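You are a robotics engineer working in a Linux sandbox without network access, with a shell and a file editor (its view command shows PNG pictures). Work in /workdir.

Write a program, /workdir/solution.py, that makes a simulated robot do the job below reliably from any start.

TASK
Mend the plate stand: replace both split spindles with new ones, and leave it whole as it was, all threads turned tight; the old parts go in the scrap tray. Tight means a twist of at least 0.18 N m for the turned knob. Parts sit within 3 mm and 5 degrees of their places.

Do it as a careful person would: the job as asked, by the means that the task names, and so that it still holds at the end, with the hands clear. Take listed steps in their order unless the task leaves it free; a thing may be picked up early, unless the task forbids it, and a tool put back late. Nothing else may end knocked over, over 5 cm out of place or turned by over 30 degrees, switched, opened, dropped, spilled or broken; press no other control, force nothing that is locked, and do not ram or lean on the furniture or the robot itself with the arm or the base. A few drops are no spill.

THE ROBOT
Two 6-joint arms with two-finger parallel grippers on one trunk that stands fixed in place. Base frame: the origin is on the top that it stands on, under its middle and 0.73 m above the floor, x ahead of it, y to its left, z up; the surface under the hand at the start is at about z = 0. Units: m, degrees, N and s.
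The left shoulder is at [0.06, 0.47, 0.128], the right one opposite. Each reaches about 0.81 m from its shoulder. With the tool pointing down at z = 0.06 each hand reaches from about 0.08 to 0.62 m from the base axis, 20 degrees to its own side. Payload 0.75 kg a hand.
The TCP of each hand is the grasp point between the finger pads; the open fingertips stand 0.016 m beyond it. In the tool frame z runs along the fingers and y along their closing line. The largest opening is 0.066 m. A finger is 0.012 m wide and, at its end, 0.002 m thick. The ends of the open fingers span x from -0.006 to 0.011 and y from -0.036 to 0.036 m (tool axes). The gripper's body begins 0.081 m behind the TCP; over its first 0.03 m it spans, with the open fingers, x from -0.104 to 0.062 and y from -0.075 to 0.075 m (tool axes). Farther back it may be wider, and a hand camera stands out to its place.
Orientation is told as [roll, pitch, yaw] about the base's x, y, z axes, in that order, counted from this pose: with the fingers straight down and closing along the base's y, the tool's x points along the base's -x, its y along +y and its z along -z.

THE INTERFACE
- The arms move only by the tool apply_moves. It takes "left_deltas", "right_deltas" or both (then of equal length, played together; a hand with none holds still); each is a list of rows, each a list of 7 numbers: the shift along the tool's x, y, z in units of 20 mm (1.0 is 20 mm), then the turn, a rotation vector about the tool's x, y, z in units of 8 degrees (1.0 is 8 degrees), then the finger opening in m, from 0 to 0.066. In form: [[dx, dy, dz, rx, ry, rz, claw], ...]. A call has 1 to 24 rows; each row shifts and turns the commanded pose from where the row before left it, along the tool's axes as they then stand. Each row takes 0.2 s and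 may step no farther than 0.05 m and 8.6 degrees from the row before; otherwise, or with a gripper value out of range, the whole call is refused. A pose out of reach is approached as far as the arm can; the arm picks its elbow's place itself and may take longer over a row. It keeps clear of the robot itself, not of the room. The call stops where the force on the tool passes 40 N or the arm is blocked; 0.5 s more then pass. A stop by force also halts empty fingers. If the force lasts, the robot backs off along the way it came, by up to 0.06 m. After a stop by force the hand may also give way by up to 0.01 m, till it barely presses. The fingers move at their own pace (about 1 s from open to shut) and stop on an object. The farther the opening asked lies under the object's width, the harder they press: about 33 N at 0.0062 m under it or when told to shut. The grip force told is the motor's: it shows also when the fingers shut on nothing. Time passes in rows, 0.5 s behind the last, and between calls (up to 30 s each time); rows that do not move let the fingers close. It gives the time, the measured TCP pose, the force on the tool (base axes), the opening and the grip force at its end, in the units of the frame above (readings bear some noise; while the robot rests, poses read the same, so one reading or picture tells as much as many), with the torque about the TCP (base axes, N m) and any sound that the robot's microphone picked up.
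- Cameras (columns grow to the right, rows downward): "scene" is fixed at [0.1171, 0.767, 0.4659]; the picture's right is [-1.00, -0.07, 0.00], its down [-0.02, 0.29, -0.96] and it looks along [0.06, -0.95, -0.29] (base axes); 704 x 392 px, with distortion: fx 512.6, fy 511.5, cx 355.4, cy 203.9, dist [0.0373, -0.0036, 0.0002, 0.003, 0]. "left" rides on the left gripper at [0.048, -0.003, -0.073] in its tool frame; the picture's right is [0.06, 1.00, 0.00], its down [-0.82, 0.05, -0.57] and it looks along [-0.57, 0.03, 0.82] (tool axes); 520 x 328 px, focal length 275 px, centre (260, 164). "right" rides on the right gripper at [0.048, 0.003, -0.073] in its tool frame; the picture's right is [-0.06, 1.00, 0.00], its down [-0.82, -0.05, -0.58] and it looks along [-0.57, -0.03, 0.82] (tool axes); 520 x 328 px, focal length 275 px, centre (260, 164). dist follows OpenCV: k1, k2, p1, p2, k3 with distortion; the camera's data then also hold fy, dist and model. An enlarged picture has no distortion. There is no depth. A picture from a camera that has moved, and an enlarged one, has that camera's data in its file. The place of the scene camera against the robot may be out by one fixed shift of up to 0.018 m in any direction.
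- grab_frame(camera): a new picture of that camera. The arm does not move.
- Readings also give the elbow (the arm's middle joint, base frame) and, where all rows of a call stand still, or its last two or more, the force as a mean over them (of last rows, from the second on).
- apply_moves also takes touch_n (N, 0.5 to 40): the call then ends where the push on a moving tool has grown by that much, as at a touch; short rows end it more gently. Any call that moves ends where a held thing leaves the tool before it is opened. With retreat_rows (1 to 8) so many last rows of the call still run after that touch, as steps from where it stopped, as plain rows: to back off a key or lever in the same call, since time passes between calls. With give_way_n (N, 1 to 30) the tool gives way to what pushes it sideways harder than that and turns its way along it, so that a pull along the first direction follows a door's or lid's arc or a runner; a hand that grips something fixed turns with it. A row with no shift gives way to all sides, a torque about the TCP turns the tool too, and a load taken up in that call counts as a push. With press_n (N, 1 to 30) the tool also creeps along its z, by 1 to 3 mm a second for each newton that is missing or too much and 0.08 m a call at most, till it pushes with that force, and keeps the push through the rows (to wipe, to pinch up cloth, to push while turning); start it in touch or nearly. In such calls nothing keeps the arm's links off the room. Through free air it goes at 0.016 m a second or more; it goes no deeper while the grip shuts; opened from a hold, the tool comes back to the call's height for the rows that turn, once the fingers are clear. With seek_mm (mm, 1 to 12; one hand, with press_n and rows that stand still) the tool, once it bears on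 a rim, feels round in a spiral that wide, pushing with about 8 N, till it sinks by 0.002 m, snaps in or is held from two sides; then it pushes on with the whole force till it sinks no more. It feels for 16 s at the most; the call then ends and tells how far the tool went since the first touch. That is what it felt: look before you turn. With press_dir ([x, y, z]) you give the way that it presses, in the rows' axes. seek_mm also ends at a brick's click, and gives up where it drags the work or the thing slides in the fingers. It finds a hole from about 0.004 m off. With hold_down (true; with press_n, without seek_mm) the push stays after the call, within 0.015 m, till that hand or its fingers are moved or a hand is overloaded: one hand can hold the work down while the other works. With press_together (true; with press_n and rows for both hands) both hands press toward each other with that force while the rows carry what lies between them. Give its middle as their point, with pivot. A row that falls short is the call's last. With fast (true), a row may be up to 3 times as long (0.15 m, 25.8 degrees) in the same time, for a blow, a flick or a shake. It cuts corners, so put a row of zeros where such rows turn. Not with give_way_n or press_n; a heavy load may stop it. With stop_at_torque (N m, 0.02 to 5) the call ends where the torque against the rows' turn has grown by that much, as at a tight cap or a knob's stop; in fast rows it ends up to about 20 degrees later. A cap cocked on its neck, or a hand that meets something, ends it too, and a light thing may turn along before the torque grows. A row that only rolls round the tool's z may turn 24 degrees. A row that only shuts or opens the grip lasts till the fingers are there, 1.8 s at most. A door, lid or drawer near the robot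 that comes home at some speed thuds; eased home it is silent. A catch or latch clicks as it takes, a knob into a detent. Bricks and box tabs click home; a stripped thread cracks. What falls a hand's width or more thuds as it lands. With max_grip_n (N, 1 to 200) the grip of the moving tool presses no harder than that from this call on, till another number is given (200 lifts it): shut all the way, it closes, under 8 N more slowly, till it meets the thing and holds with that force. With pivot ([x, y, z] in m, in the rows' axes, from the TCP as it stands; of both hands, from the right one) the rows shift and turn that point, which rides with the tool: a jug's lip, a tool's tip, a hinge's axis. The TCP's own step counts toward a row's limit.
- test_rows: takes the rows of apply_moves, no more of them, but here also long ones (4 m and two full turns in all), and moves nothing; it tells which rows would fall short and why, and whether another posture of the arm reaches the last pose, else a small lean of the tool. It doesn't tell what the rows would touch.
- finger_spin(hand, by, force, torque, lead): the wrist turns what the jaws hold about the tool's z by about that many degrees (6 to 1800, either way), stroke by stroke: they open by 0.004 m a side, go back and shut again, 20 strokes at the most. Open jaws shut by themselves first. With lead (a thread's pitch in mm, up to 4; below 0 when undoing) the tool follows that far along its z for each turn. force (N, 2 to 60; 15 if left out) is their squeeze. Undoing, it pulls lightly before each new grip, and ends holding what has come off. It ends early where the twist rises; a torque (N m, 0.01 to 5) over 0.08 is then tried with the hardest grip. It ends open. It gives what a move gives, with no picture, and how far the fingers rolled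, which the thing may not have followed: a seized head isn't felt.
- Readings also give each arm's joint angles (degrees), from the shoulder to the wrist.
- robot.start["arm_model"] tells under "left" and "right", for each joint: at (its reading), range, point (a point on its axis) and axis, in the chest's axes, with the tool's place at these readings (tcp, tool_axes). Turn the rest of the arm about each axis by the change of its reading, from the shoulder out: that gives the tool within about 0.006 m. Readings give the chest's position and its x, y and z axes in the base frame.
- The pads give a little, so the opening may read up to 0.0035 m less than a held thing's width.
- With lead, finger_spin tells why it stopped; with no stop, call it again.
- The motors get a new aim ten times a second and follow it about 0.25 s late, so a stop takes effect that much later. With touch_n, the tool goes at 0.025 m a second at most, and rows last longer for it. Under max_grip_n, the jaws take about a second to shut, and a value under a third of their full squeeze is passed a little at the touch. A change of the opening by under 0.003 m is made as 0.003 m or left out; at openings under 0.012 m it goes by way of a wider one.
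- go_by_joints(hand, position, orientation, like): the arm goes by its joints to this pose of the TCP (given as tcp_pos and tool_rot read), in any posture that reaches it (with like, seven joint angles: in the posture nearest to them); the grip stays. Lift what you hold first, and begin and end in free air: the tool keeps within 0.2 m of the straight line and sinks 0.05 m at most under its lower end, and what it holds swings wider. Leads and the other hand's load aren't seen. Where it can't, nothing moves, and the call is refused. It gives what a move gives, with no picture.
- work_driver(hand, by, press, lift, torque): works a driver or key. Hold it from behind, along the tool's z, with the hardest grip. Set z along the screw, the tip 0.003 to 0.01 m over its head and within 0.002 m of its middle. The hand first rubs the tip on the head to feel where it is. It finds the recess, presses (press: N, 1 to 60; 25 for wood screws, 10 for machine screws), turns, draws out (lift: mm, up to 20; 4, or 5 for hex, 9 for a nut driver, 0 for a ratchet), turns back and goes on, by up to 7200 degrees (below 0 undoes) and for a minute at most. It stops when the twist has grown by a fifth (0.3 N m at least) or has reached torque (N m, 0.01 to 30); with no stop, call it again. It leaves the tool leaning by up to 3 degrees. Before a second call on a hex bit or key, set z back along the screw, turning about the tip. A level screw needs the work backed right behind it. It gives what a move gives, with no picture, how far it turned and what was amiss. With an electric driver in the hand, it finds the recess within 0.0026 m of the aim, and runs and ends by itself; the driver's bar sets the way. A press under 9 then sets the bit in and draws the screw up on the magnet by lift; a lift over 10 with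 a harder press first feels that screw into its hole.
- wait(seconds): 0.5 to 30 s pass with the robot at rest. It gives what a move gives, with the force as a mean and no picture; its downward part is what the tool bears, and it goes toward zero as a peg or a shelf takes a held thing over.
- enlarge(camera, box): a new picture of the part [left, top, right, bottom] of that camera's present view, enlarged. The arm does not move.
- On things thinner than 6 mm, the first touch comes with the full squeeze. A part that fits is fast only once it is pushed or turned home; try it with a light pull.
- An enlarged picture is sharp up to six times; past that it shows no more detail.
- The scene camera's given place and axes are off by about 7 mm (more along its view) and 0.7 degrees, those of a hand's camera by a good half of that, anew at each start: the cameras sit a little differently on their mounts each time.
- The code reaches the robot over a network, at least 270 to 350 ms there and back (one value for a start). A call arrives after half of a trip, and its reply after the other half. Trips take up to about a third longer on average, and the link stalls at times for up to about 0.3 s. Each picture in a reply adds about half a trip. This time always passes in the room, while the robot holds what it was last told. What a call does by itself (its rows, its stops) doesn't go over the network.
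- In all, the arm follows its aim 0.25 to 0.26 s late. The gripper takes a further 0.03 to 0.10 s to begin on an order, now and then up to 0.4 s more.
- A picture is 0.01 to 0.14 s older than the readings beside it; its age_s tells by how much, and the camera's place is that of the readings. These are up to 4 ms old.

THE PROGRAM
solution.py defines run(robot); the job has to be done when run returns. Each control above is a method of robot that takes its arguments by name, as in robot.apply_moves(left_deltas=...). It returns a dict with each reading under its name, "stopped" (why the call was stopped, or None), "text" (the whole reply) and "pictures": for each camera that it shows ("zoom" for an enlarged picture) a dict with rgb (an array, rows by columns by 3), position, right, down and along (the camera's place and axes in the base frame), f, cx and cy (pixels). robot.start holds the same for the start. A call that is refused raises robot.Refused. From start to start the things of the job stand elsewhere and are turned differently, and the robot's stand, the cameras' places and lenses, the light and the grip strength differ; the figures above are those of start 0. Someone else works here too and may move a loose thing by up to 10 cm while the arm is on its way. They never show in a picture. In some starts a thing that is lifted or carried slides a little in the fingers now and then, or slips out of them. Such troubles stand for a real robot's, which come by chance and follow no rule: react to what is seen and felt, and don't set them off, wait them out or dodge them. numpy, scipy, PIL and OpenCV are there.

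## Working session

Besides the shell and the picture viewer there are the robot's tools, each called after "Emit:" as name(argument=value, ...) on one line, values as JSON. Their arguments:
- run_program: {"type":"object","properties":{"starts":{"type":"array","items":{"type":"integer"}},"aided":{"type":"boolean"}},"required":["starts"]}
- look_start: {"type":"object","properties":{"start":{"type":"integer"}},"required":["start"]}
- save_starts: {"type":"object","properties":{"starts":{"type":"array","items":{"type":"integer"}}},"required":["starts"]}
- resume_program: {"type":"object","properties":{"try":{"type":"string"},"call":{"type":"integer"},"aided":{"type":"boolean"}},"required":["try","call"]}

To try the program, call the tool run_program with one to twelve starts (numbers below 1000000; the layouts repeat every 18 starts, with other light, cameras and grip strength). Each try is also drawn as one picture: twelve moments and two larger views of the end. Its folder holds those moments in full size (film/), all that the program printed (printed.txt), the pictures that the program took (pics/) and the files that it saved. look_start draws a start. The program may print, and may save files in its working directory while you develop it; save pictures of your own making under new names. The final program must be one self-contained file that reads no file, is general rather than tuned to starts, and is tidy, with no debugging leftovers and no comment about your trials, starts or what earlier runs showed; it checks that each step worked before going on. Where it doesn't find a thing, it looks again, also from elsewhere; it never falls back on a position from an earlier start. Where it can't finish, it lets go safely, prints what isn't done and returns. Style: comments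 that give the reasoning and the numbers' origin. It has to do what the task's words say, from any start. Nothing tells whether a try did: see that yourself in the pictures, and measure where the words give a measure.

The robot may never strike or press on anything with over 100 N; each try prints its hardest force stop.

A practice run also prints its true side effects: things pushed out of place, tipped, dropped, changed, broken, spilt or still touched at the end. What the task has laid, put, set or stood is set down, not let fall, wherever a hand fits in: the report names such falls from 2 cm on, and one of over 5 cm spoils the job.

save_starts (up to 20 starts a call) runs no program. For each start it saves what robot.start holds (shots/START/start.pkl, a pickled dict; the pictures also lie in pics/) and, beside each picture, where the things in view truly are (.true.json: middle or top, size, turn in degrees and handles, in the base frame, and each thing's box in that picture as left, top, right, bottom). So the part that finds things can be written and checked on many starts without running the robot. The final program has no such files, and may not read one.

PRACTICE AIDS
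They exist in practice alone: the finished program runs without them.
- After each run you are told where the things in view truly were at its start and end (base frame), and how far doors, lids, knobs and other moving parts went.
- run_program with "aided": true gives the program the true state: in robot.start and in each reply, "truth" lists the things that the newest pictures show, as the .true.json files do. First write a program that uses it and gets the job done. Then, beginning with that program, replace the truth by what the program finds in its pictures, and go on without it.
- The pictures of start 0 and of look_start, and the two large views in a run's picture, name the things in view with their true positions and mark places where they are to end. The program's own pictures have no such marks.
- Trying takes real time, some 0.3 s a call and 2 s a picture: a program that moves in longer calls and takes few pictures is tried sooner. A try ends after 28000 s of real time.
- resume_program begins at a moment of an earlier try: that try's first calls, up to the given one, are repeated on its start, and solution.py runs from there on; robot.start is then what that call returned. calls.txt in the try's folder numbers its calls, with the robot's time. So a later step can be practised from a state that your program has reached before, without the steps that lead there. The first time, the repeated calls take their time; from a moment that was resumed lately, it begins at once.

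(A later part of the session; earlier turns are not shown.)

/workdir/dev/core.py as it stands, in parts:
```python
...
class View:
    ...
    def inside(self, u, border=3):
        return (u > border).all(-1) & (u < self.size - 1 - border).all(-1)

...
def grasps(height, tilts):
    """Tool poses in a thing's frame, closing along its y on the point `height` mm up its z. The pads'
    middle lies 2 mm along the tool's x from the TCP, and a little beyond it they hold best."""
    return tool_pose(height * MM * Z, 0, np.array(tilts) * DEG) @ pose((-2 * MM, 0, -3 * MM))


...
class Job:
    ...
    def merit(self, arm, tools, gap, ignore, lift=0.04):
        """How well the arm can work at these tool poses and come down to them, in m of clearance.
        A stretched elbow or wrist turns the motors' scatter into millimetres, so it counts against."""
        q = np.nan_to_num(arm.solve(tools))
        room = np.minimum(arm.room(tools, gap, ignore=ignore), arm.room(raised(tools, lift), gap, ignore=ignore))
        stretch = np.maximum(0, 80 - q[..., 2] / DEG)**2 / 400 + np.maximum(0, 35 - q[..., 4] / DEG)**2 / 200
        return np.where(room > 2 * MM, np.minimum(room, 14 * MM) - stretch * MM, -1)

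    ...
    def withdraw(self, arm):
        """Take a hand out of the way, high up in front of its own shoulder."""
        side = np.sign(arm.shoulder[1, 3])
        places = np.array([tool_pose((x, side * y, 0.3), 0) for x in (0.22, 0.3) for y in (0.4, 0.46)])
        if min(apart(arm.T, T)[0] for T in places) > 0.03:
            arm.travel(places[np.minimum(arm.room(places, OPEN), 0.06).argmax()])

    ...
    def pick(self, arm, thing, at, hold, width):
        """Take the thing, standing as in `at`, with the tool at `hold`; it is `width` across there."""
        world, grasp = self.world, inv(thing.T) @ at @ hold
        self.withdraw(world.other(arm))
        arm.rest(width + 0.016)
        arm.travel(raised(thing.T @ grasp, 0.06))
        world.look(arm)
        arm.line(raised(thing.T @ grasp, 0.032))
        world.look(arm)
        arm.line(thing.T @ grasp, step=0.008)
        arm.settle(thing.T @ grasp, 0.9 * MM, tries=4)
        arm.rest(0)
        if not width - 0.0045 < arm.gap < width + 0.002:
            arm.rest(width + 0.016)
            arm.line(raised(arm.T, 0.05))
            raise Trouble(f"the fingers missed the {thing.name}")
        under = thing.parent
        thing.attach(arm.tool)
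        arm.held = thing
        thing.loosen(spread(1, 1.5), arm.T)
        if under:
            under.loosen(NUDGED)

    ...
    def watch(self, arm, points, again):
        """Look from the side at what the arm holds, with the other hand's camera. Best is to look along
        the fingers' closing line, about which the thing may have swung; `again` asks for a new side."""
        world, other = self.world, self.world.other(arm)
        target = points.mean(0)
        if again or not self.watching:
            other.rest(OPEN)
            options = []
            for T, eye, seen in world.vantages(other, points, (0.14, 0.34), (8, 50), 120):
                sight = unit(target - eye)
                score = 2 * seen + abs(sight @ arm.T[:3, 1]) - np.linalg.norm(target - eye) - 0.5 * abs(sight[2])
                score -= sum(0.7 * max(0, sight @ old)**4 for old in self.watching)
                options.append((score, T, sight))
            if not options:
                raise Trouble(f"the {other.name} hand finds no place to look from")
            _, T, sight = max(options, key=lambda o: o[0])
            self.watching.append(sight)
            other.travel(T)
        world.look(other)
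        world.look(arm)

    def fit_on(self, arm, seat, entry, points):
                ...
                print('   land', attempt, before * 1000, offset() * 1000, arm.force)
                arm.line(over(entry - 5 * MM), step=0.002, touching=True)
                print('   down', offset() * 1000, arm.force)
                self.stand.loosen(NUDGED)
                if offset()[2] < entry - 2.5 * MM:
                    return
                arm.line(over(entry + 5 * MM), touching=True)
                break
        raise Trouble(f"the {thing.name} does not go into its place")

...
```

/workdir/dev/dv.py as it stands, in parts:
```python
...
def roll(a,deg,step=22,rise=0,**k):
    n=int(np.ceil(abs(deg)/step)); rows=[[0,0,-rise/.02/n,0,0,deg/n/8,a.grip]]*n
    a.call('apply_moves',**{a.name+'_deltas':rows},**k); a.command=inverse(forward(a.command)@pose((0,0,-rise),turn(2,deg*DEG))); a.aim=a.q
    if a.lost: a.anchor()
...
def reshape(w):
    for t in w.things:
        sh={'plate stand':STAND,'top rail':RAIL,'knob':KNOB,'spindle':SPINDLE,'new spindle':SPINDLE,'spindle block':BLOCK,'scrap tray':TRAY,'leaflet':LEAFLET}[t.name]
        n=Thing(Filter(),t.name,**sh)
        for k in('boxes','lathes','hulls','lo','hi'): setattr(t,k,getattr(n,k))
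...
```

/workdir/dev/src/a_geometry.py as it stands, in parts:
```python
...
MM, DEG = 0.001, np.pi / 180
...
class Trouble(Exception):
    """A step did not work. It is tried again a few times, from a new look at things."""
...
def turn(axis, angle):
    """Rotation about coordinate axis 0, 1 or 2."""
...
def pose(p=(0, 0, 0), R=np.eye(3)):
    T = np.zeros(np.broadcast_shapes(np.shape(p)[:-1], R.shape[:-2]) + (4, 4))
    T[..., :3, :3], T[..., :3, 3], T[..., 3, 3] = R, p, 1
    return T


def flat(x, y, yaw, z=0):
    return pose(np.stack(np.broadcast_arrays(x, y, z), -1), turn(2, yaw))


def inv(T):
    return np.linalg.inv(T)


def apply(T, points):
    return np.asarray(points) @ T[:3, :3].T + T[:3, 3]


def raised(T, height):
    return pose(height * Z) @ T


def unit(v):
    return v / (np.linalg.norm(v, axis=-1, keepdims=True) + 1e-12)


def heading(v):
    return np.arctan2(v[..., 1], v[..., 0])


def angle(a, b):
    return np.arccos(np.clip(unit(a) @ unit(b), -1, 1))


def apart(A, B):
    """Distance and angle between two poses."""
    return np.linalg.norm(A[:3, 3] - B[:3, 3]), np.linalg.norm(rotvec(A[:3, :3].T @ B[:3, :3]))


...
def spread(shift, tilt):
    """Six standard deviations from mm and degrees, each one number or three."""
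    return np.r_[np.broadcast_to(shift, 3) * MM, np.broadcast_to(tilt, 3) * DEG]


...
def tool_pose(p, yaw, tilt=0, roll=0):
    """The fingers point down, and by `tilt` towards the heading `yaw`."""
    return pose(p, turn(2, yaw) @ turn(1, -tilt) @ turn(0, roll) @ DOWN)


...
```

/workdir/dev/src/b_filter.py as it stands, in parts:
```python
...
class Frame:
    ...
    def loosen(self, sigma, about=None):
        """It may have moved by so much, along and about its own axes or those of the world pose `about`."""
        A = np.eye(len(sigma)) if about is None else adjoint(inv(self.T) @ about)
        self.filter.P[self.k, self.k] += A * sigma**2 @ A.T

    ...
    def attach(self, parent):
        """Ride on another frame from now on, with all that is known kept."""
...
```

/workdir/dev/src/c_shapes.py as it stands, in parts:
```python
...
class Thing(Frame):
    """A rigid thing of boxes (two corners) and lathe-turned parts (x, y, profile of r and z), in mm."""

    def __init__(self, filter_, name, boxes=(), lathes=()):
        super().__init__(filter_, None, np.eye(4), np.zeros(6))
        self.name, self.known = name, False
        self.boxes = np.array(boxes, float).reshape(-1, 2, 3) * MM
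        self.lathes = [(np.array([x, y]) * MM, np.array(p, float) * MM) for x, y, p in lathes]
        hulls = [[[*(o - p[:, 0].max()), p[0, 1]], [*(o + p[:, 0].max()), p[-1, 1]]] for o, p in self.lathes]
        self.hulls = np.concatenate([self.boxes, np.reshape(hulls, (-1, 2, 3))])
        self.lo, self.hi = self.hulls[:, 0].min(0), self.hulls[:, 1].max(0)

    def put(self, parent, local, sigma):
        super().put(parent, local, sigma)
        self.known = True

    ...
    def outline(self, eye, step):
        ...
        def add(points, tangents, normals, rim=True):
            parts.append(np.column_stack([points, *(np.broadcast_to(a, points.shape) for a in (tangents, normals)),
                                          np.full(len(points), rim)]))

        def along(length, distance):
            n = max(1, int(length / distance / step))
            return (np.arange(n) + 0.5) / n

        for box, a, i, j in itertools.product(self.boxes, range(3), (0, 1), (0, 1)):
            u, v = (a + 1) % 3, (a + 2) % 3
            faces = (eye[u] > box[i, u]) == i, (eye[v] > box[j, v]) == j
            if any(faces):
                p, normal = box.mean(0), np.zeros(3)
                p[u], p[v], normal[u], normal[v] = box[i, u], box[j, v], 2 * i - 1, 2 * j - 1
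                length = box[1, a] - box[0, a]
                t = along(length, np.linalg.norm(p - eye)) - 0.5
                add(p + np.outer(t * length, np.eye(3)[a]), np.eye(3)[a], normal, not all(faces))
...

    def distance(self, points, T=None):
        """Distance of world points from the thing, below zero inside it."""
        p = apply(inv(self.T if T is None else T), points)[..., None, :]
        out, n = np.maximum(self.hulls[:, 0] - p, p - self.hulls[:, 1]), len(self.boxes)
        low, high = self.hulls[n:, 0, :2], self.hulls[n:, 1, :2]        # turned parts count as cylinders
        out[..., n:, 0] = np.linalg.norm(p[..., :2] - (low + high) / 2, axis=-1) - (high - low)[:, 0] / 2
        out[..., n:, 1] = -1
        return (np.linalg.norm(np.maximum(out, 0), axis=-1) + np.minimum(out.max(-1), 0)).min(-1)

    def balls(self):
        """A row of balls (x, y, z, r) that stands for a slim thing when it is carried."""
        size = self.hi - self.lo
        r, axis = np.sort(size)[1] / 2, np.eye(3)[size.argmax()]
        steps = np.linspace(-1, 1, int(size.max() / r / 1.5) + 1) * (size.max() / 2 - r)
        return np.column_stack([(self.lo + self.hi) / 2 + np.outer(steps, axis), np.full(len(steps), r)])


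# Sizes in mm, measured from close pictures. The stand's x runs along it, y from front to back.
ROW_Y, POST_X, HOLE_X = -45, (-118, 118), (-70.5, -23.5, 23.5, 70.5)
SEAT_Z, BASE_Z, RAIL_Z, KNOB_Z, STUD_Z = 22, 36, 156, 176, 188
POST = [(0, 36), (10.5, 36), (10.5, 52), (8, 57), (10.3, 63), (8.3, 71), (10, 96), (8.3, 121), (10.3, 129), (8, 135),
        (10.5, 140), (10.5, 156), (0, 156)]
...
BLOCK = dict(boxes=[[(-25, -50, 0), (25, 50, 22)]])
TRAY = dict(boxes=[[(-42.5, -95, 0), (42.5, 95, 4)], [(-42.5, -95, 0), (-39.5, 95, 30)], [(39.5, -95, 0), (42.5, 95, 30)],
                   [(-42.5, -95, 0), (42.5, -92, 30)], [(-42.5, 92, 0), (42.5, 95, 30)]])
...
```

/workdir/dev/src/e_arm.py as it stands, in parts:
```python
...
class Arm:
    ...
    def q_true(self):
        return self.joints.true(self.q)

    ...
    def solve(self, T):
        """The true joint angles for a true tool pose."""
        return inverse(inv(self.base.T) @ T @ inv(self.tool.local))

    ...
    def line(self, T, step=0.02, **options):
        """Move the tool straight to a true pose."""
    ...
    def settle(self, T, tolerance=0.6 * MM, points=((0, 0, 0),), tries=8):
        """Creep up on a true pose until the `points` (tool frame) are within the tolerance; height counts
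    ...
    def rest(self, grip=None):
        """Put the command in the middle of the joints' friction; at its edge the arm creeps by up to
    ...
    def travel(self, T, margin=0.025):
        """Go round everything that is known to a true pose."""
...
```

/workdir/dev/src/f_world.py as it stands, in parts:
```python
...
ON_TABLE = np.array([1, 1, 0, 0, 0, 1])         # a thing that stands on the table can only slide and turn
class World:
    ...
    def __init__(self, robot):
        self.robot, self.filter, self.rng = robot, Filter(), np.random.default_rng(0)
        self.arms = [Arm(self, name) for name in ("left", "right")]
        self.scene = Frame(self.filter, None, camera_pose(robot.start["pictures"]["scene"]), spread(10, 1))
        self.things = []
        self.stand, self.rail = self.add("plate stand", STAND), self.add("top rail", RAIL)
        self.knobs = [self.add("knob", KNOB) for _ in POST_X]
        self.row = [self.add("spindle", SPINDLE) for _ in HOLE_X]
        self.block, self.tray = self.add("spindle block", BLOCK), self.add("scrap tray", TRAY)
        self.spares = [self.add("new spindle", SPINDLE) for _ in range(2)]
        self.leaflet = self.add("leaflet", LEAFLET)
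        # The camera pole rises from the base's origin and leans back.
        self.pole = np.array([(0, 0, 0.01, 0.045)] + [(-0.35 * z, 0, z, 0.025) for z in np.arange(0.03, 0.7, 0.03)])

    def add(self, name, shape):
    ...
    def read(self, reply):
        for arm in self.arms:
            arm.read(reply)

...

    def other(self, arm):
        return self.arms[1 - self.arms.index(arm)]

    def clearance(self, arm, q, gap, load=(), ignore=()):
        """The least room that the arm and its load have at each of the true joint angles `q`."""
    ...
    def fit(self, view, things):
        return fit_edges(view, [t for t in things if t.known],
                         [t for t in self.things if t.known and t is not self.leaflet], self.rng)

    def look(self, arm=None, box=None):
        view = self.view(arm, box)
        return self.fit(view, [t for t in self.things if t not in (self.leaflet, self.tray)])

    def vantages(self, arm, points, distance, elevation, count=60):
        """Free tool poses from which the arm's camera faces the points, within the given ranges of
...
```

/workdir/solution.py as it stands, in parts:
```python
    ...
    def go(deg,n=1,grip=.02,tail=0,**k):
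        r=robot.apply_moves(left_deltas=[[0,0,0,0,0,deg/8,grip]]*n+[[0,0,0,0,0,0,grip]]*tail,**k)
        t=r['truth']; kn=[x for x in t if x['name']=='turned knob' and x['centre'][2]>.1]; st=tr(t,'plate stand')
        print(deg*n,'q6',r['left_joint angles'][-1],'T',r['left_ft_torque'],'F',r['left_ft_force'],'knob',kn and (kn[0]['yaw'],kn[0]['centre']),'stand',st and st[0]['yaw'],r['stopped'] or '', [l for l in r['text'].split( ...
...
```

View /workdir/pics/s.jpg

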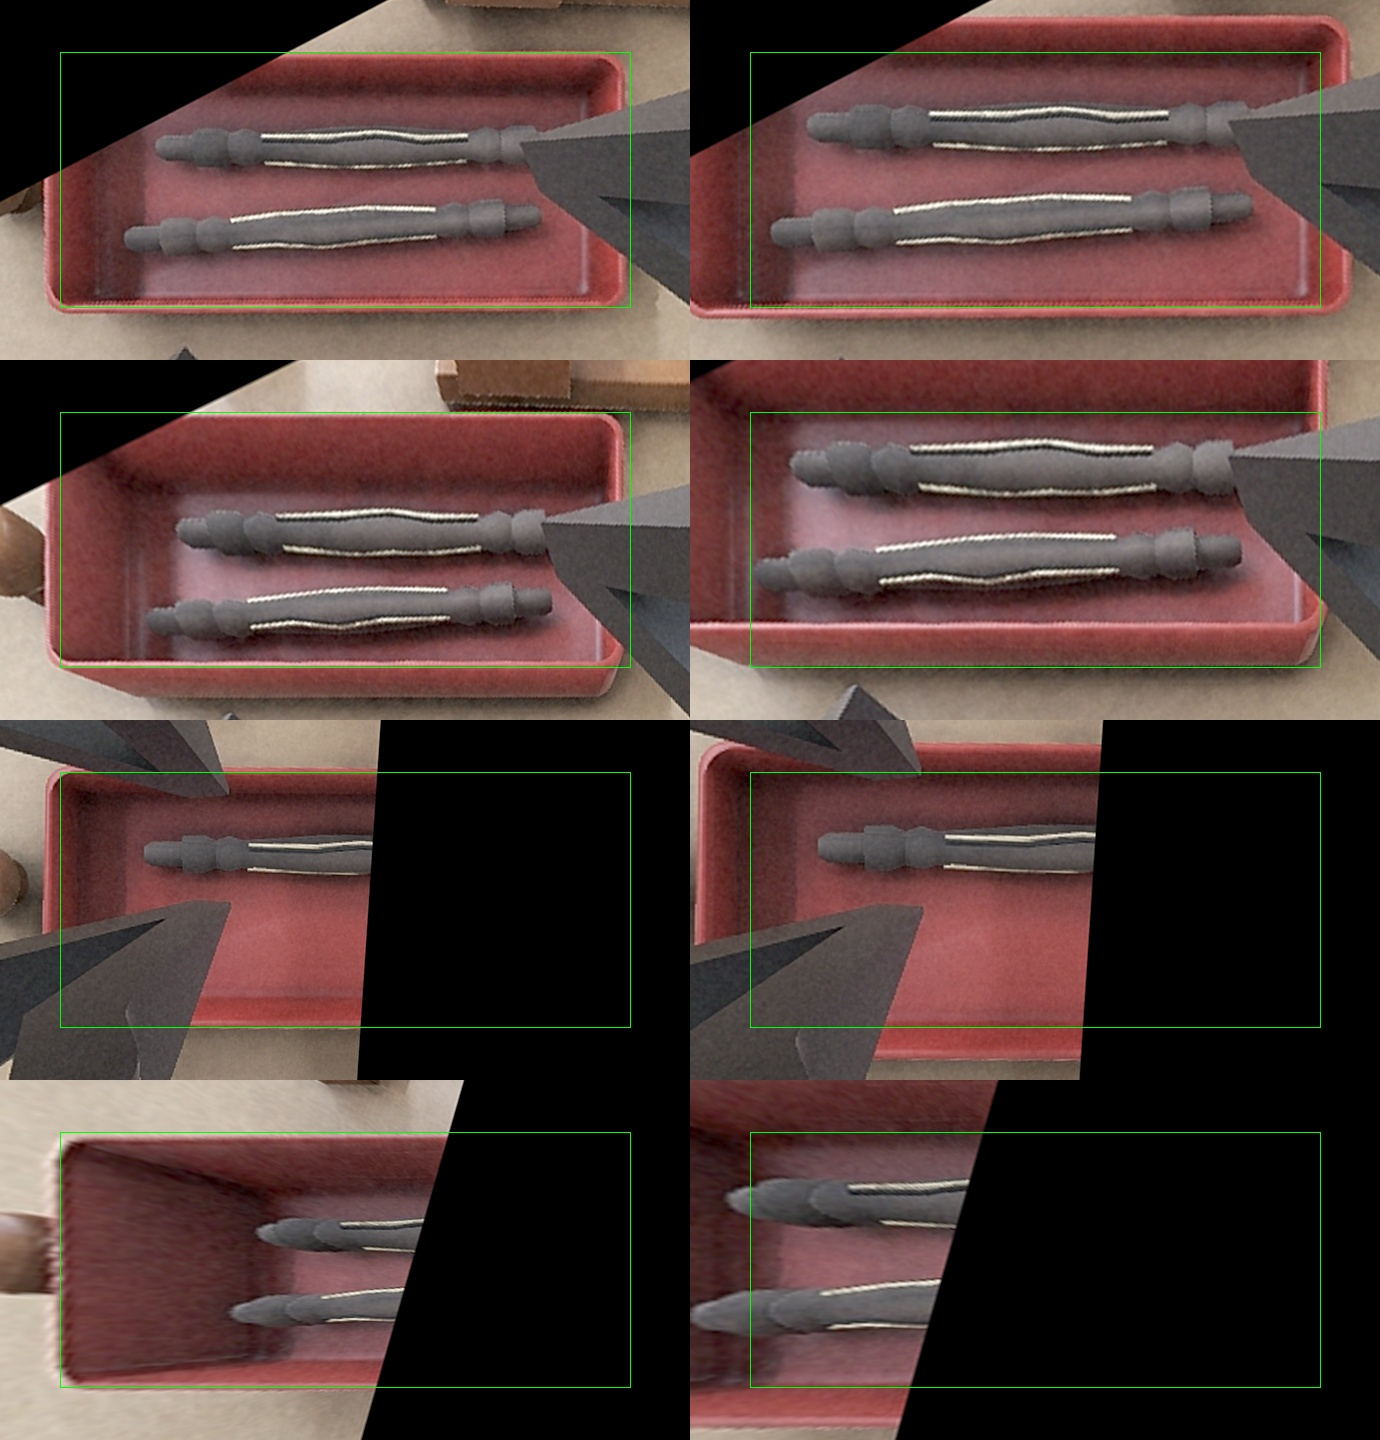

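```bash
cd /workdir/dev; python3 - <<'EOF'
import re
p='src/c_shapes.py'; s=open(p).read()
s=s.replace('''    """A rigid thing of boxes (two corners) and lathe-turned parts (x, y, profile of r and z), in mm."""

    def __init__(self, filter_, name, boxes=(), lathes=()):
        super().__init__(filter_, None, np.eye(4), np.zeros(6))
        self.name, self.known = name, False
''','''    """A rigid thing of boxes (two corners) and lathe-turned parts (x, y, profile of r and z), in mm.
    Of a `hollow` one only the outermost edges are looked for."""

    def __init__(self, filter_, name, boxes=(), lathes=(), hollow=False):
        super().__init__(filter_, None, np.eye(4), np.zeros(6))
        self.name, self.known = name, False
''')
s=s.replace('''        self.lo, self.hi = self.hulls[:, 0].min(0), self.hulls[:, 1].max(0)
''','''        self.lo, self.hi = self.hulls[:, 0].min(0), self.hulls[:, 1].max(0)
        self.edged = np.array([[self.lo, self.hi]]) if hollow else self.boxes
''')
s=s.replace("itertools.product(self.boxes, range(3), (0, 1), (0, 1))","itertools.product(self.edged, range(3), (0, 1), (0, 1))")
s=s[:s.index("TRAY = dict(")]+'''TRAY = dict(boxes=[[(-42.5, -96, 0), (42.5, 96, 4)], [(-42.5, -96, 0), (-38, 96, 30)], [(38, -96, 0), (42.5, 96, 30)],
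                   [(-42.5, -96, 0), (42.5, -90, 30)], [(-42.5, 90, 0), (42.5, 96, 30)]], hollow=True)
LEAFLET = dict(boxes=[[(-210, -97, 0), (210, 97, 265)]])
'''
open(p,'w').write(s)
p='src/f_world.py'; s=open(p).read()
s=s.replace('''        # The camera pole rises from the base's origin and leans back.
        self.pole = np.array([(0, 0, 0.01, 0.045)] + [(-0.35 * z, 0, z, 0.025) for z in np.arange(0.03, 0.7, 0.03)])
''','''        # The robot's own fixtures as balls: the arms' pedestals, and a pole that leans back from the origin.
        self.fixtures = np.array([(0.06, y, z, 0.08) for y in (-0.47, 0.47) for z in (0, 0.06, 0.12)] + [(0, 0, 0.01, 0.045)]
                                 + [(-0.35 * z, 0, z, 0.025) for z in np.arange(0.03, 0.7, 0.03)])
''').replace("self.pole","self.fixtures")
s=s.replace("return self.fit(view, [t for t in self.things if t not in (self.leaflet, self.tray)])","return self.fit(view, [t for t in self.things if t is not self.leaflet])")
open(p,'w').write(s)
EOF
cat > src/g_job.py <<'EOF'


# ------------------------------------------------------------------ the job

def spins(T, count=48):
    """Poses of a round thing, each turned about its own axis in equal steps."""
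    return (T[..., None, :, :] @ flat(0, 0, np.arange(count) * 2 * np.pi / count)).reshape(-1, 4, 4)


def grasps(height, tilts, offset=2):
    """Tool poses in a thing's frame, closing along its y on the point `height` mm up its z. The pads'
    middle lies 2 mm along the tool's x from the TCP, and a little beyond it they hold best."""
    return tool_pose(height * MM * Z, 0, np.array(tilts) * DEG) @ pose((-offset * MM, 0, -3 * MM))


def seat_at(x, z):
    """A place in the stand's front row."""
    return pose(np.array([x, ROW_Y, z]) * MM)


NUDGED = spread(0.7, 0.3) * ON_TABLE                # what a touch may do to a light thing on the table
SHIFTED = spread((1, 0.3, 1), (0.7, 3, 0.7))        # and to a thing in the fingers, in the tool's axes
SEATED = spread(0.4, 0.3)                           # the play of a part in its place
BOTH_WAYS = flat(0, 0, np.array([0, np.pi]))
# The thread, found by trial: 1 mm a turn, and it lets go of a knob 6 mm above the rail.
PITCH, THREAD, STROKE = 1 * MM, 6 * MM, 270 * DEG
KNOB_GRASP, KNOB_WIDTH = grasps(20, [0], offset=0), 0.029        # on the axis, or the stand is swung round


class Job:
    def __init__(self, world):
        self.world, self.arms, self.stand = world, world.arms, world.stand
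        self.sights = []

    # ---- planning

    def merit(self, arm, tools, gap, ignore=(), lift=0.04):
        """How well the arm can work at these tool poses and come down to them, in m of clearance.
        A stretched elbow or wrist turns the motors' scatter into millimetres, so it counts against."""
        q = np.nan_to_num(arm.solve(tools))
        room = arm.room(tools, gap, ignore=ignore)
        free = room > 2 * MM
        room[free] = np.minimum(room[free], arm.room(raised(tools[free], lift), gap, ignore=ignore))
        stretch = np.maximum(0, 80 - q[..., 2] / DEG)**2 / 400 + np.maximum(0, 35 - q[..., 4] / DEG)**2 / 200
        return np.where(room > 2 * MM, np.minimum(room, 14 * MM) - stretch * MM, -1)

    def choose(self, thing, starts, holds, goals, gap, liking=0):
        """The arm and the tool pose in the thing's frame that do best both at one of its equal `starts`
        and at one of the `goals`; `liking` is added for each of the holds."""
        options = []
        for arm in self.arms:
            here = self.merit(arm, starts @ holds[:, None], gap, [thing])
            there, able = np.full(len(holds), -1.0), here.max(1) > -1
            there[able] = self.merit(arm, goals @ holds[able, None], gap, [thing]).max(1)
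            score = np.minimum(here.max(1), there) + 0.15 * (here.max(1) + there) + liking
            k = score.argmax()
            options.append((score[k], arm, inv(thing.T) @ starts[here[k].argmax()] @ holds[k]))
        score, arm, grasp = max(options, key=lambda o: o[0])
        if score < -0.5:
            raise Trouble(f"no hand can take the {thing.name} where it has to go")
        return arm, grasp

    def best_goal(self, arm, goals, liking=0):
        """Of equal goals for what the arm holds, the one that suits it best."""
        tools = goals @ inv(arm.held.local)
        score = self.merit(arm, tools, arm.gap + 0.016, [arm.held]) + liking
        if score.max() < -0.5:
            raise Trouble(f"the {arm.name} hand cannot take the {arm.held.name} where it has to go")
        return goals[score.argmax()]

    def elbow_room(self, thing, poses):
        """How far a thing on the table would be from all else at each of the poses."""
        balls = thing.footprint()
        points = balls[:, :3] @ np.swapaxes(poses[:, :3, :3], 1, 2) + poses[:, None, :3, 3]
        points[..., 2] = 0.015
        fixtures = self.world.fixtures
        room = (np.linalg.norm(points[..., None, :] - fixtures[:, :3], axis=-1) - fixtures[:, 3]).min(-1)
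        for other in self.world.things:
            if other.known and other is not thing and other.parent in (None, self.world.block):
                room = np.minimum(room, other.distance(points, solid=True))
        return (room - balls[:, 3]).min(1)

    def free_places(self, thing):
        """Places in front of the robot to set a part down, with a liking for those well clear and near."""
        x, y, yaw = self.world.rng.uniform((0.1, -0.4, -np.pi), (0.44, 0.4, np.pi), (3000, 3)).T
        poses = flat(x, y, yaw)
        room = self.elbow_room(thing, poses)
        liking = 0.25 * np.minimum(room, 0.075) - 0.02 * np.linalg.norm(poses[:, :2, 3] - thing.p[:2], axis=1)
        keep = np.argsort(-liking)[:400]
        keep = keep[room[keep] > 0.012]
        if not len(keep):
            raise Trouble(f"no room on the table for the {thing.name}")
        return poses[keep], liking[keep]

    # ---- handling

    def withdraw(self, arm):
        """Take a hand out of the way, high up in front of its own shoulder."""
        side = np.sign(arm.shoulder[1, 3])
        places = np.array([tool_pose((x, side * y, 0.3), 0) for x in (0.22, 0.3) for y in (0.4, 0.46)])
        if min(apart(arm.T, T)[0] for T in places) > 0.03:
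            arm.travel(places[np.minimum(arm.room(places, OPEN), 0.06).argmax()])

    def approach(self, arm, thing, grasp, width):
        """Come down on a thing with open fingers, looking twice on the way."""
        arm.rest(width + 0.016)
        arm.travel(raised(thing.T @ grasp, 0.06))
        self.world.look(arm)
        arm.line(raised(thing.T @ grasp, 0.034))
        self.world.look(arm)
        arm.line(thing.T @ grasp, step=0.008)
        arm.settle(thing.T @ grasp, 0.9 * MM, tries=4)

    def close_on(self, arm, thing, width):
        arm.rest(0)
        if not width - 0.0045 < arm.gap < width + 0.002:            # the pads give by up to 3.5 mm
            raise Trouble(f"the fingers missed the {thing.name}")

    def take_up(self, arm, thing, height):
        """Lift what the fingers have closed on."""
        under = thing.parent
        thing.attach(arm.tool)
        arm.held = thing
        thing.loosen(spread(1, 1.5), arm.T)
        arm.line(raised(arm.T, height), step=0.006)
        if under:
            under.loosen(NUDGED)

    def fetch(self, thing, starts, holds, width, goals, liking=0, height=0.03):
        """Pick a thing up so that it can be taken to one of the goals. Returns the arm that has it."""
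        for arm in self.arms:
            if arm.held is thing:
                return arm
            self.withdraw(arm)
        arm, grasp = self.choose(thing, starts, holds, goals, width + 0.016, liking)
        self.approach(arm, thing, grasp, width)
        self.close_on(arm, thing, width)
        self.take_up(arm, thing, height)
        return arm

    def carry(self, arm, goal, height):
        """Bring what the arm holds to `height` above the goal, and see how it lies in the fingers."""
        arm.travel(raised(goal, height) @ inv(arm.held.local))
        arm.held.loosen(SHIFTED, arm.T)
        self.world.look(arm)

    def release(self, arm, parent, local, sigma):
        thing, arm.held = arm.held, None
        arm.rest(arm.gap + 0.016)
        thing.put(parent, local, sigma)
        arm.line(raised(arm.T, 0.045), step=0.012)

    def set_down(self, arm):
        """Stand what the arm holds on a free part of the table."""
        thing = arm.held
        goal = self.best_goal(arm, *self.free_places(thing))
        self.carry(arm, goal, 0.04)
        arm.line(raised(goal, 3 * MM) @ inv(thing.local), step=0.01)
        arm.line(raised(goal, -2 * MM) @ inv(thing.local), step=0.003, touching=True)
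        self.release(arm, None, flat(*thing.p[:2], heading(thing.T[:3, 0])), spread(2, 1) * ON_TABLE)
        self.world.look(arm)

    def watch(self, arm, points, anew=False):
        """Look from the side at what the arm holds, with the other hand's camera. Best is to look along
        the fingers' closing line, about which the thing may have swung; `anew` asks for another side."""
        world, other = self.world, self.world.other(arm)
        if anew or not self.sights:
            other.rest(OPEN)
            options, target = [], points.mean(0)
            for T, eye, seen in world.vantages(other, points, (0.14, 0.34), (8, 50), 120):
                sight = unit(target - eye)
                score = 2 * seen + abs(sight @ arm.T[:3, 1]) - np.linalg.norm(target - eye) - 0.5 * abs(sight[2])
                options.append((score - sum(0.7 * max(0, sight @ old)**4 for old in self.sights), T, sight))
            if options:
                _, T, sight = max(options, key=lambda o: o[0])
                self.sights.append(sight)
                other.travel(T)
        arm.held.loosen(SHIFTED, arm.T)
        world.look(other if self.sights else None)
        world.look(arm)

    def fit_on(self, arm, seat, entry, mates, depth=0):
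        """Lower what the arm holds until its `mates` (points in its frame) have gone into or over theirs,
        which they meet `entry` above the seat (a pose on the stand), then push it on down to `depth`.
        A landing scatters by about 1 mm and the fits take 1.4 mm, so it may need a few."""
        thing, bias = arm.held, np.zeros(3)
        points = np.r_[mates, mates, [(thing.lo + thing.hi) / 2]]

        def over(height):
            return pose(height * Z - bias) @ self.stand.T @ seat @ inv(thing.local)

        def offsets():
            return apply(thing.T, mates) - apply(self.stand.T @ seat, mates)

        def watch(anew=False):
            self.watch(arm, apply(self.stand.T @ seat, np.r_[mates + entry * Z, mates + (entry + 0.01) * Z]), anew)

        self.sights = []
        self.carry(arm, self.stand.T @ seat, entry + 0.025)
        for attempt in range(9):
            arm.line(over(entry + 6 * MM))
            watch(attempt % 3 == 2)
            arm.settle(over(entry + 2.5 * MM), 0.6 * MM, apply(thing.local, points))
            before = offsets()
            arm.line(over(entry - 1 * MM), touching=True)
            bias[:2] += 0.3 * (offsets() - before).mean(0)[:2]
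            LOG('land', attempt, before.ravel() * 1000, offsets().ravel() * 1000)
            arm.line(over(entry - 5.5 * MM), step=0.002, touching=True)
            self.stand.loosen(NUDGED)
            LOG('down', offsets().ravel() * 1000)
            if offsets()[:, 2].max() < entry - 2.5 * MM:        # the hand sank; did the thing, or only swing?
                watch()
                LOG('seen', offsets().ravel() * 1000)
                if offsets()[:, 2].max() < entry - 2.5 * MM:
                    break
            arm.line(raised(arm.T, 8 * MM), touching=True)
        else:
            raise Trouble(f"the {thing.name} does not go into its place")
        bias[:] = 0
        for attempt in range(12):
            height = offsets()[:, 2].max()
            if height < depth + 2 * MM:
                return
            arm.line(over(max(height - 7 * MM, depth - 1.5 * MM)), step=0.003, touching=True)
            if attempt and stuck:                               # on a ledge: work it round a little
                for a in np.arange(5) * np.pi / 2:
                    arm.line(pose(turn(2, a + attempt) @ X * 1.3 * MM * (a < 6)) @ over(max(height - 4 * MM, depth)), touching=True)
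            self.stand.loosen(NUDGED)
            watch()
            stuck = offsets()[:, 2].max() > height - 2.5 * MM
            LOG('push', offsets().ravel() * 1000, stuck)
        raise Trouble(f"the {thing.name} does not go all the way down")

    # ---- the knobs

    def knob_tools(self, arm, stand, end):
        """The upright tool pose on a knob in the middle of a stroke, for a stack of poses of the stand."""
        p = (stand @ seat_at(POST_X[end], KNOB_Z) @ KNOB_GRASP[0])[..., :3, 3]
        return tool_pose(p, heading(p - arm.base.p))

    def knob_slack(self, stand, end):
        """For each arm, how far its joints keep from their limits above a knob."""
        return np.array([np.minimum(*(arm.slack(arm.solve(raised(self.knob_tools(arm, stand, end), h))) for h in (0, 0.06)))
                         for arm in self.arms])

    def slide_stand(self, goal):
        """Draw the stand along by its back rail, at the end that has farther to go."""
        stand = self.stand
        x = np.linspace(-110, 110, 11) * MM
        tilts = np.arange(-30, 31, 10)
        holds = (flat(x, 0.0452, 0)[:, None, None] @ BOTH_WAYS[:, None] @ grasps(110, tilts)).reshape(-1, 4, 4)
        way = np.linalg.norm((goal @ holds - stand.T @ holds)[:, :3, 3], axis=1)
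        liking = 0.02 * way / way.max() - 0.005 * angle(holds[:, :3, 2], -Z)
        options = []
        for arm in self.arms:
            self.withdraw(arm)
        for arm in self.arms:
            ends = np.minimum(self.merit(arm, stand.T @ holds, 0.04), self.merit(arm, goal @ holds, 0.04, self.world.riders(stand)))
            options.append(((ends + liking).max(), arm, holds[(ends + liking).argmax()]))
        score, arm, grasp = max(options, key=lambda o: o[0])
        if score < -0.5:
            raise Trouble("no hand can slide the plate stand")
        self.approach(arm, stand, grasp, 0.024)
        self.close_on(arm, stand, 0.024)
        arm.line(raised(goal @ grasp, 1 * MM), step=0.005, touching=True)
        arm.rest(0.044)
        stand.put(None, goal, spread(6, 3) * ON_TABLE)
        arm.line(raised(arm.T, 0.06))
        self.world.look(arm)

    def bring_in_reach(self):
        """A knob close to the trunk can't be turned from straight above. Then slide the stand, as
        little as will do."""
        for _ in range(4):
            stand = self.stand.T
            if all(self.knob_slack(stand, end).max() > 0.8 * DEG for end in (0, 1)):
                return
            x, y, yaw = self.world.rng.normal(size=(3, 6000)) * [[0.03], [0.02], [12 * DEG]]
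            poses = flat(stand[0, 3] + x, stand[1, 3] + y, heading(stand[:3, 0]) + yaw)
            slack = np.min([self.knob_slack(poses, end).max(0) for end in (0, 1)], 0)
            feet = sum(np.linalg.norm(((poses - stand) @ [foot * MM, 0, 0, 1]), axis=1) for foot in POST_X)
            cost = feet + 3 * np.maximum(0, 0.03 - self.elbow_room(self.stand, poses)) + 2 * np.maximum(0, 2.2 * DEG - slack)
            LOG('slide', x[cost.argmin()], y[cost.argmin()], yaw[cost.argmin()] / DEG, cost.min(), feet[cost.argmin()])
            self.slide_stand(poses[cost.argmin()])
        raise Trouble("a knob stays out of reach")

    def stroke_start(self, arm, knob, way):
        """The tool's pose in the knob's frame from which a whole stroke can be made in that sense."""
        grasps_ = inv(knob.T) @ spins(pose(knob.p), 72) @ KNOB_GRASP
        q = arm.solve(knob.T @ grasps_)
        if np.isnan(q).all():
            raise Trouble(f"the {arm.name} hand cannot reach the knob")
        return grasps_[np.nanargmin(abs(q[:, 5] + way * STROKE / 2))]

    def reach_knob(self, knob, end, way):
        self.bring_in_reach()
        arm = self.arms[self.knob_slack(self.stand.T, end).argmax()]
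        self.withdraw(self.world.other(arm))
        self.approach(arm, knob, self.stroke_start(arm, knob, way), KNOB_WIDTH)
        return arm

    def regrip(self, arm, knob, end, way, height):
        """Let go, turn back and close on the knob again. The stand wanders with each stroke, so look."""
        arm.rest(KNOB_WIDTH + 0.017)
        arm.roll(-way * STROKE / 2 - arm.q_true[5])
        knob.put(self.stand, raised(seat_at(POST_X[end], KNOB_Z), np.clip(height, 0, THREAD)), spread((0.3, 0.3, 0.7), 0.5))
        self.stand.loosen(spread(2.5, 1) * ON_TABLE, knob.T)
        self.world.look(arm)
        goal = knob.T @ self.stroke_start(arm, knob, way)
        LOG('regrip', self.knob_height(knob) * 1000, (arm.T[:3, 3] - goal[:3, 3]) * 1000, arm.torque[2])
        arm.settle(pose(goal[:3, 3], goal[:3, :3] @ turn(2, arm.q_true[5] - arm.solve(goal)[5])), 1.2 * MM, tries=3)
        self.close_on(arm, knob, KNOB_WIDTH)

    def knob_height(self, knob):
        return (inv(self.stand.T) @ knob.T)[2, 3] - KNOB_Z * MM

    def unscrew(self, end):
        knob = self.world.knobs[end]
        if knob.parent is self.stand:
            arm = self.reach_knob(knob, end, -1)
            self.close_on(arm, knob, KNOB_WIDTH)
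            for stroke in range(10):
                if stroke:
                    self.regrip(arm, knob, end, -1, self.knob_height(knob) + PITCH * STROKE / (2 * np.pi))
                arm.roll(-STROKE)
            self.stand.loosen(spread(2.5, 1) * ON_TABLE, knob.T)
            self.take_up(arm, knob, 0.02)
            self.world.look(arm)
        for arm in self.arms:
            if arm.held is knob:
                self.set_down(arm)

    def screw_on(self, end):
        knob, seat = self.world.knobs[end], seat_at(POST_X[end], KNOB_Z)
        self.bring_in_reach()
        arm = self.fetch(knob, spins(knob.T), KNOB_GRASP, KNOB_WIDTH, spins(self.stand.T @ seat))
        seats = spins(seat, 72)
        q = arm.solve(self.stand.T @ seats @ inv(knob.local))
        self.fit_on(arm, seats[np.nanargmin(abs(q[:, 5] + STROKE / 2))], (STUD_Z - KNOB_Z) * MM, np.zeros((1, 3)), THREAD)
        arm.line(raised(arm.T, -2 * MM), touching=True)
        arm.held, height, running = None, THREAD, []
        for stroke in range(14):
            if not arm.roll(STROKE, stop_at_torque=0.12):
                break
            running.append(arm.torque[2])
            self.regrip(arm, knob, end, 1, height - PITCH * STROKE / (2 * np.pi))
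            height = self.knob_height(knob)
        self.regrip(arm, knob, end, 1, height - PITCH * STROKE / (4 * np.pi))
        LOG('seated after', stroke, running)
        for _ in range(20):
            arm.roll(4 * DEG)
            LOG('twist', arm.torque[2])
            if arm.torque[2] - np.median(running) > 0.25:
                break
        arm.rest(KNOB_WIDTH + 0.017)
        arm.line(raised(arm.T, 0.05))
        self.stand.loosen(spread(2.5, 1) * ON_TABLE, knob.T)
        self.world.look(arm)

    # ---- the rail and the spindles

    def fetch_rail(self, goals, height):
        rail, tilts = self.world.rail, np.arange(-30, 31, 5)
        holds = (BOTH_WAYS[:, None] @ grasps(17, tilts)).reshape(-1, 4, 4)
        return self.fetch(rail, rail.T[None], holds, 0.026, goals, np.tile(-abs(tilts) * 0.1 * MM, 2), height)

    def lift_rail(self):
        self.set_down(self.fetch_rail(self.free_places(self.world.rail)[0][:150], 0.045))

    def replace_rail(self):
        seat = seat_at(0, RAIL_Z)
        arm = self.fetch_rail((self.stand.T @ seat)[None], 0.03)
        self.fit_on(arm, seat, (STUD_Z - RAIL_Z) * MM, np.outer(POST_X, X) * MM)
        self.release(arm, self.stand, seat, SEATED)

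    def fetch_spindle(self, spindle, goals):
        tilts = np.arange(-55, 56, 5)
        return self.fetch(spindle, spins(spindle.T), grasps(128, tilts), 0.013, goals, -abs(tilts) * 0.03 * MM)

    def scrap(self, spindle):
        """Lay a spindle in the tray: its far end on the floor, the held end a little above it."""
        tray = self.world.tray
        taken = [np.sign(t.local[0, 3]) for t in self.world.row if t.parent is tray]
        lying = np.array([pose((side * 0.013, -way * 0.076, 0.011), turn(2, way * np.pi / 2) @ turn(1, np.pi / 2 - slope * DEG))
                          for side in (-1, 1) if side not in taken for way in (-1, 1) for slope in (7, 13)])
        arm = self.fetch_spindle(spindle, spins(tray.T @ lying, 16))
        goal = inv(tray.T) @ self.best_goal(arm, spins(tray.T @ lying))
        self.carry(arm, tray.T @ goal, 0.05)
        arm.line(tray.T @ goal @ inv(spindle.local), step=0.008)
        self.release(arm, tray, goal, SEATED)
        spindle.known = False
        tray.loosen(NUDGED)

    def insert(self, spindle, hole):
        seat = seat_at(HOLE_X[hole], SEAT_Z)
        arm = self.fetch_spindle(spindle, spins(self.stand.T @ seat))
        seat = inv(self.stand.T) @ self.best_goal(arm, spins(self.stand.T @ seat))
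        self.fit_on(arm, seat, (BASE_Z - SEAT_Z) * MM, np.zeros((1, 3)))
        self.release(arm, self.stand, seat, SEATED)
EOF
python3 - <<'EOF'
p='src/c_shapes.py'; s=open(p).read()
s=s.replace('''    def distance(self, points, T=None):
        """Distance of world points from the thing, below zero inside it."""
        p = apply(inv(self.T if T is None else T), points)[..., None, :]
''','''    def distance(self, points, solid=False):
        """Distance of world points from the thing or, if `solid`, from the box around it; below zero inside."""
        p = apply(inv(self.T), points)[..., None, :]
        if solid:
            out = np.maximum(self.lo - p, p - self.hi)[..., 0, :]
            return np.linalg.norm(np.maximum(out, 0), axis=-1) + np.minimum(out.max(-1), 0)
''')
s=s.replace('''        return np.column_stack([(self.lo + self.hi) / 2 + np.outer(steps, axis), np.full(len(steps), r)])
''','''        return np.column_stack([(self.lo + self.hi) / 2 + np.outer(steps, axis), np.full(len(steps), r)])

    def footprint(self):
        """Points spread over the box around the thing."""
        axes = [np.linspace(a, b, int((b - a) / 0.04) + 2) for a, b in zip(self.lo, self.hi)]
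        return np.array(list(itertools.product(*axes)))
''')
open(p,'w').write(s)
p='src/g_job.py'; s=open(p).read()
s=s.replace('''        balls = thing.footprint()
        points = balls[:, :3] @ np''','''        points = thing.footprint() @ np''').replace("return (room - balls[:, 3]).min(1)","return room.min(1)")
open(p,'w').write(s)
p='src/f_world.py'; s=open(p).read()
s=s.replace('''    def other(self, arm):''','''    def riders(self, thing):
        """The thing and all that stands on it."""
        return [t for t in self.things if thing in (t, t.parent)]

    def other(self, arm):''')
open(p,'w').write(s)
p='src/a_geometry.py'; s=open(p).read()
s=s.replace('''def angle(a, b):
    return np.arccos(np.clip(unit(a) @ unit(b), -1, 1))''','''def angle(a, b):
    return np.arccos(np.clip((unit(a) * unit(b)).sum(-1), -1, 1))''')
open(p,'w').write(s)
EOF
grep -n "fixtures" src/f_world.py
```

```text
22:        # The robot's own fixtures as balls: the arms' pedestals, and a pole that leans back from the origin.
23:        self.fixtures = np.array([(0.06, y, z, 0.08) for y in (-0.47, 0.47) for z in (0, 0.06, 0.12)] + [(0, 0, 0.01, 0.045)]
61:        obstacles = np.vstack([self.fixtures, other.balls(other.q_true, other.gap) + [0, 0, 0, 0.015]])
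79:        view.balls = np.vstack([self.fixtures] + [a.balls(a.q_true, a.gap) for a in self.arms if a is not arm])
107:        view.balls = np.vstack([self.fixtures, other.balls(other.q_true, other.gap)])
```

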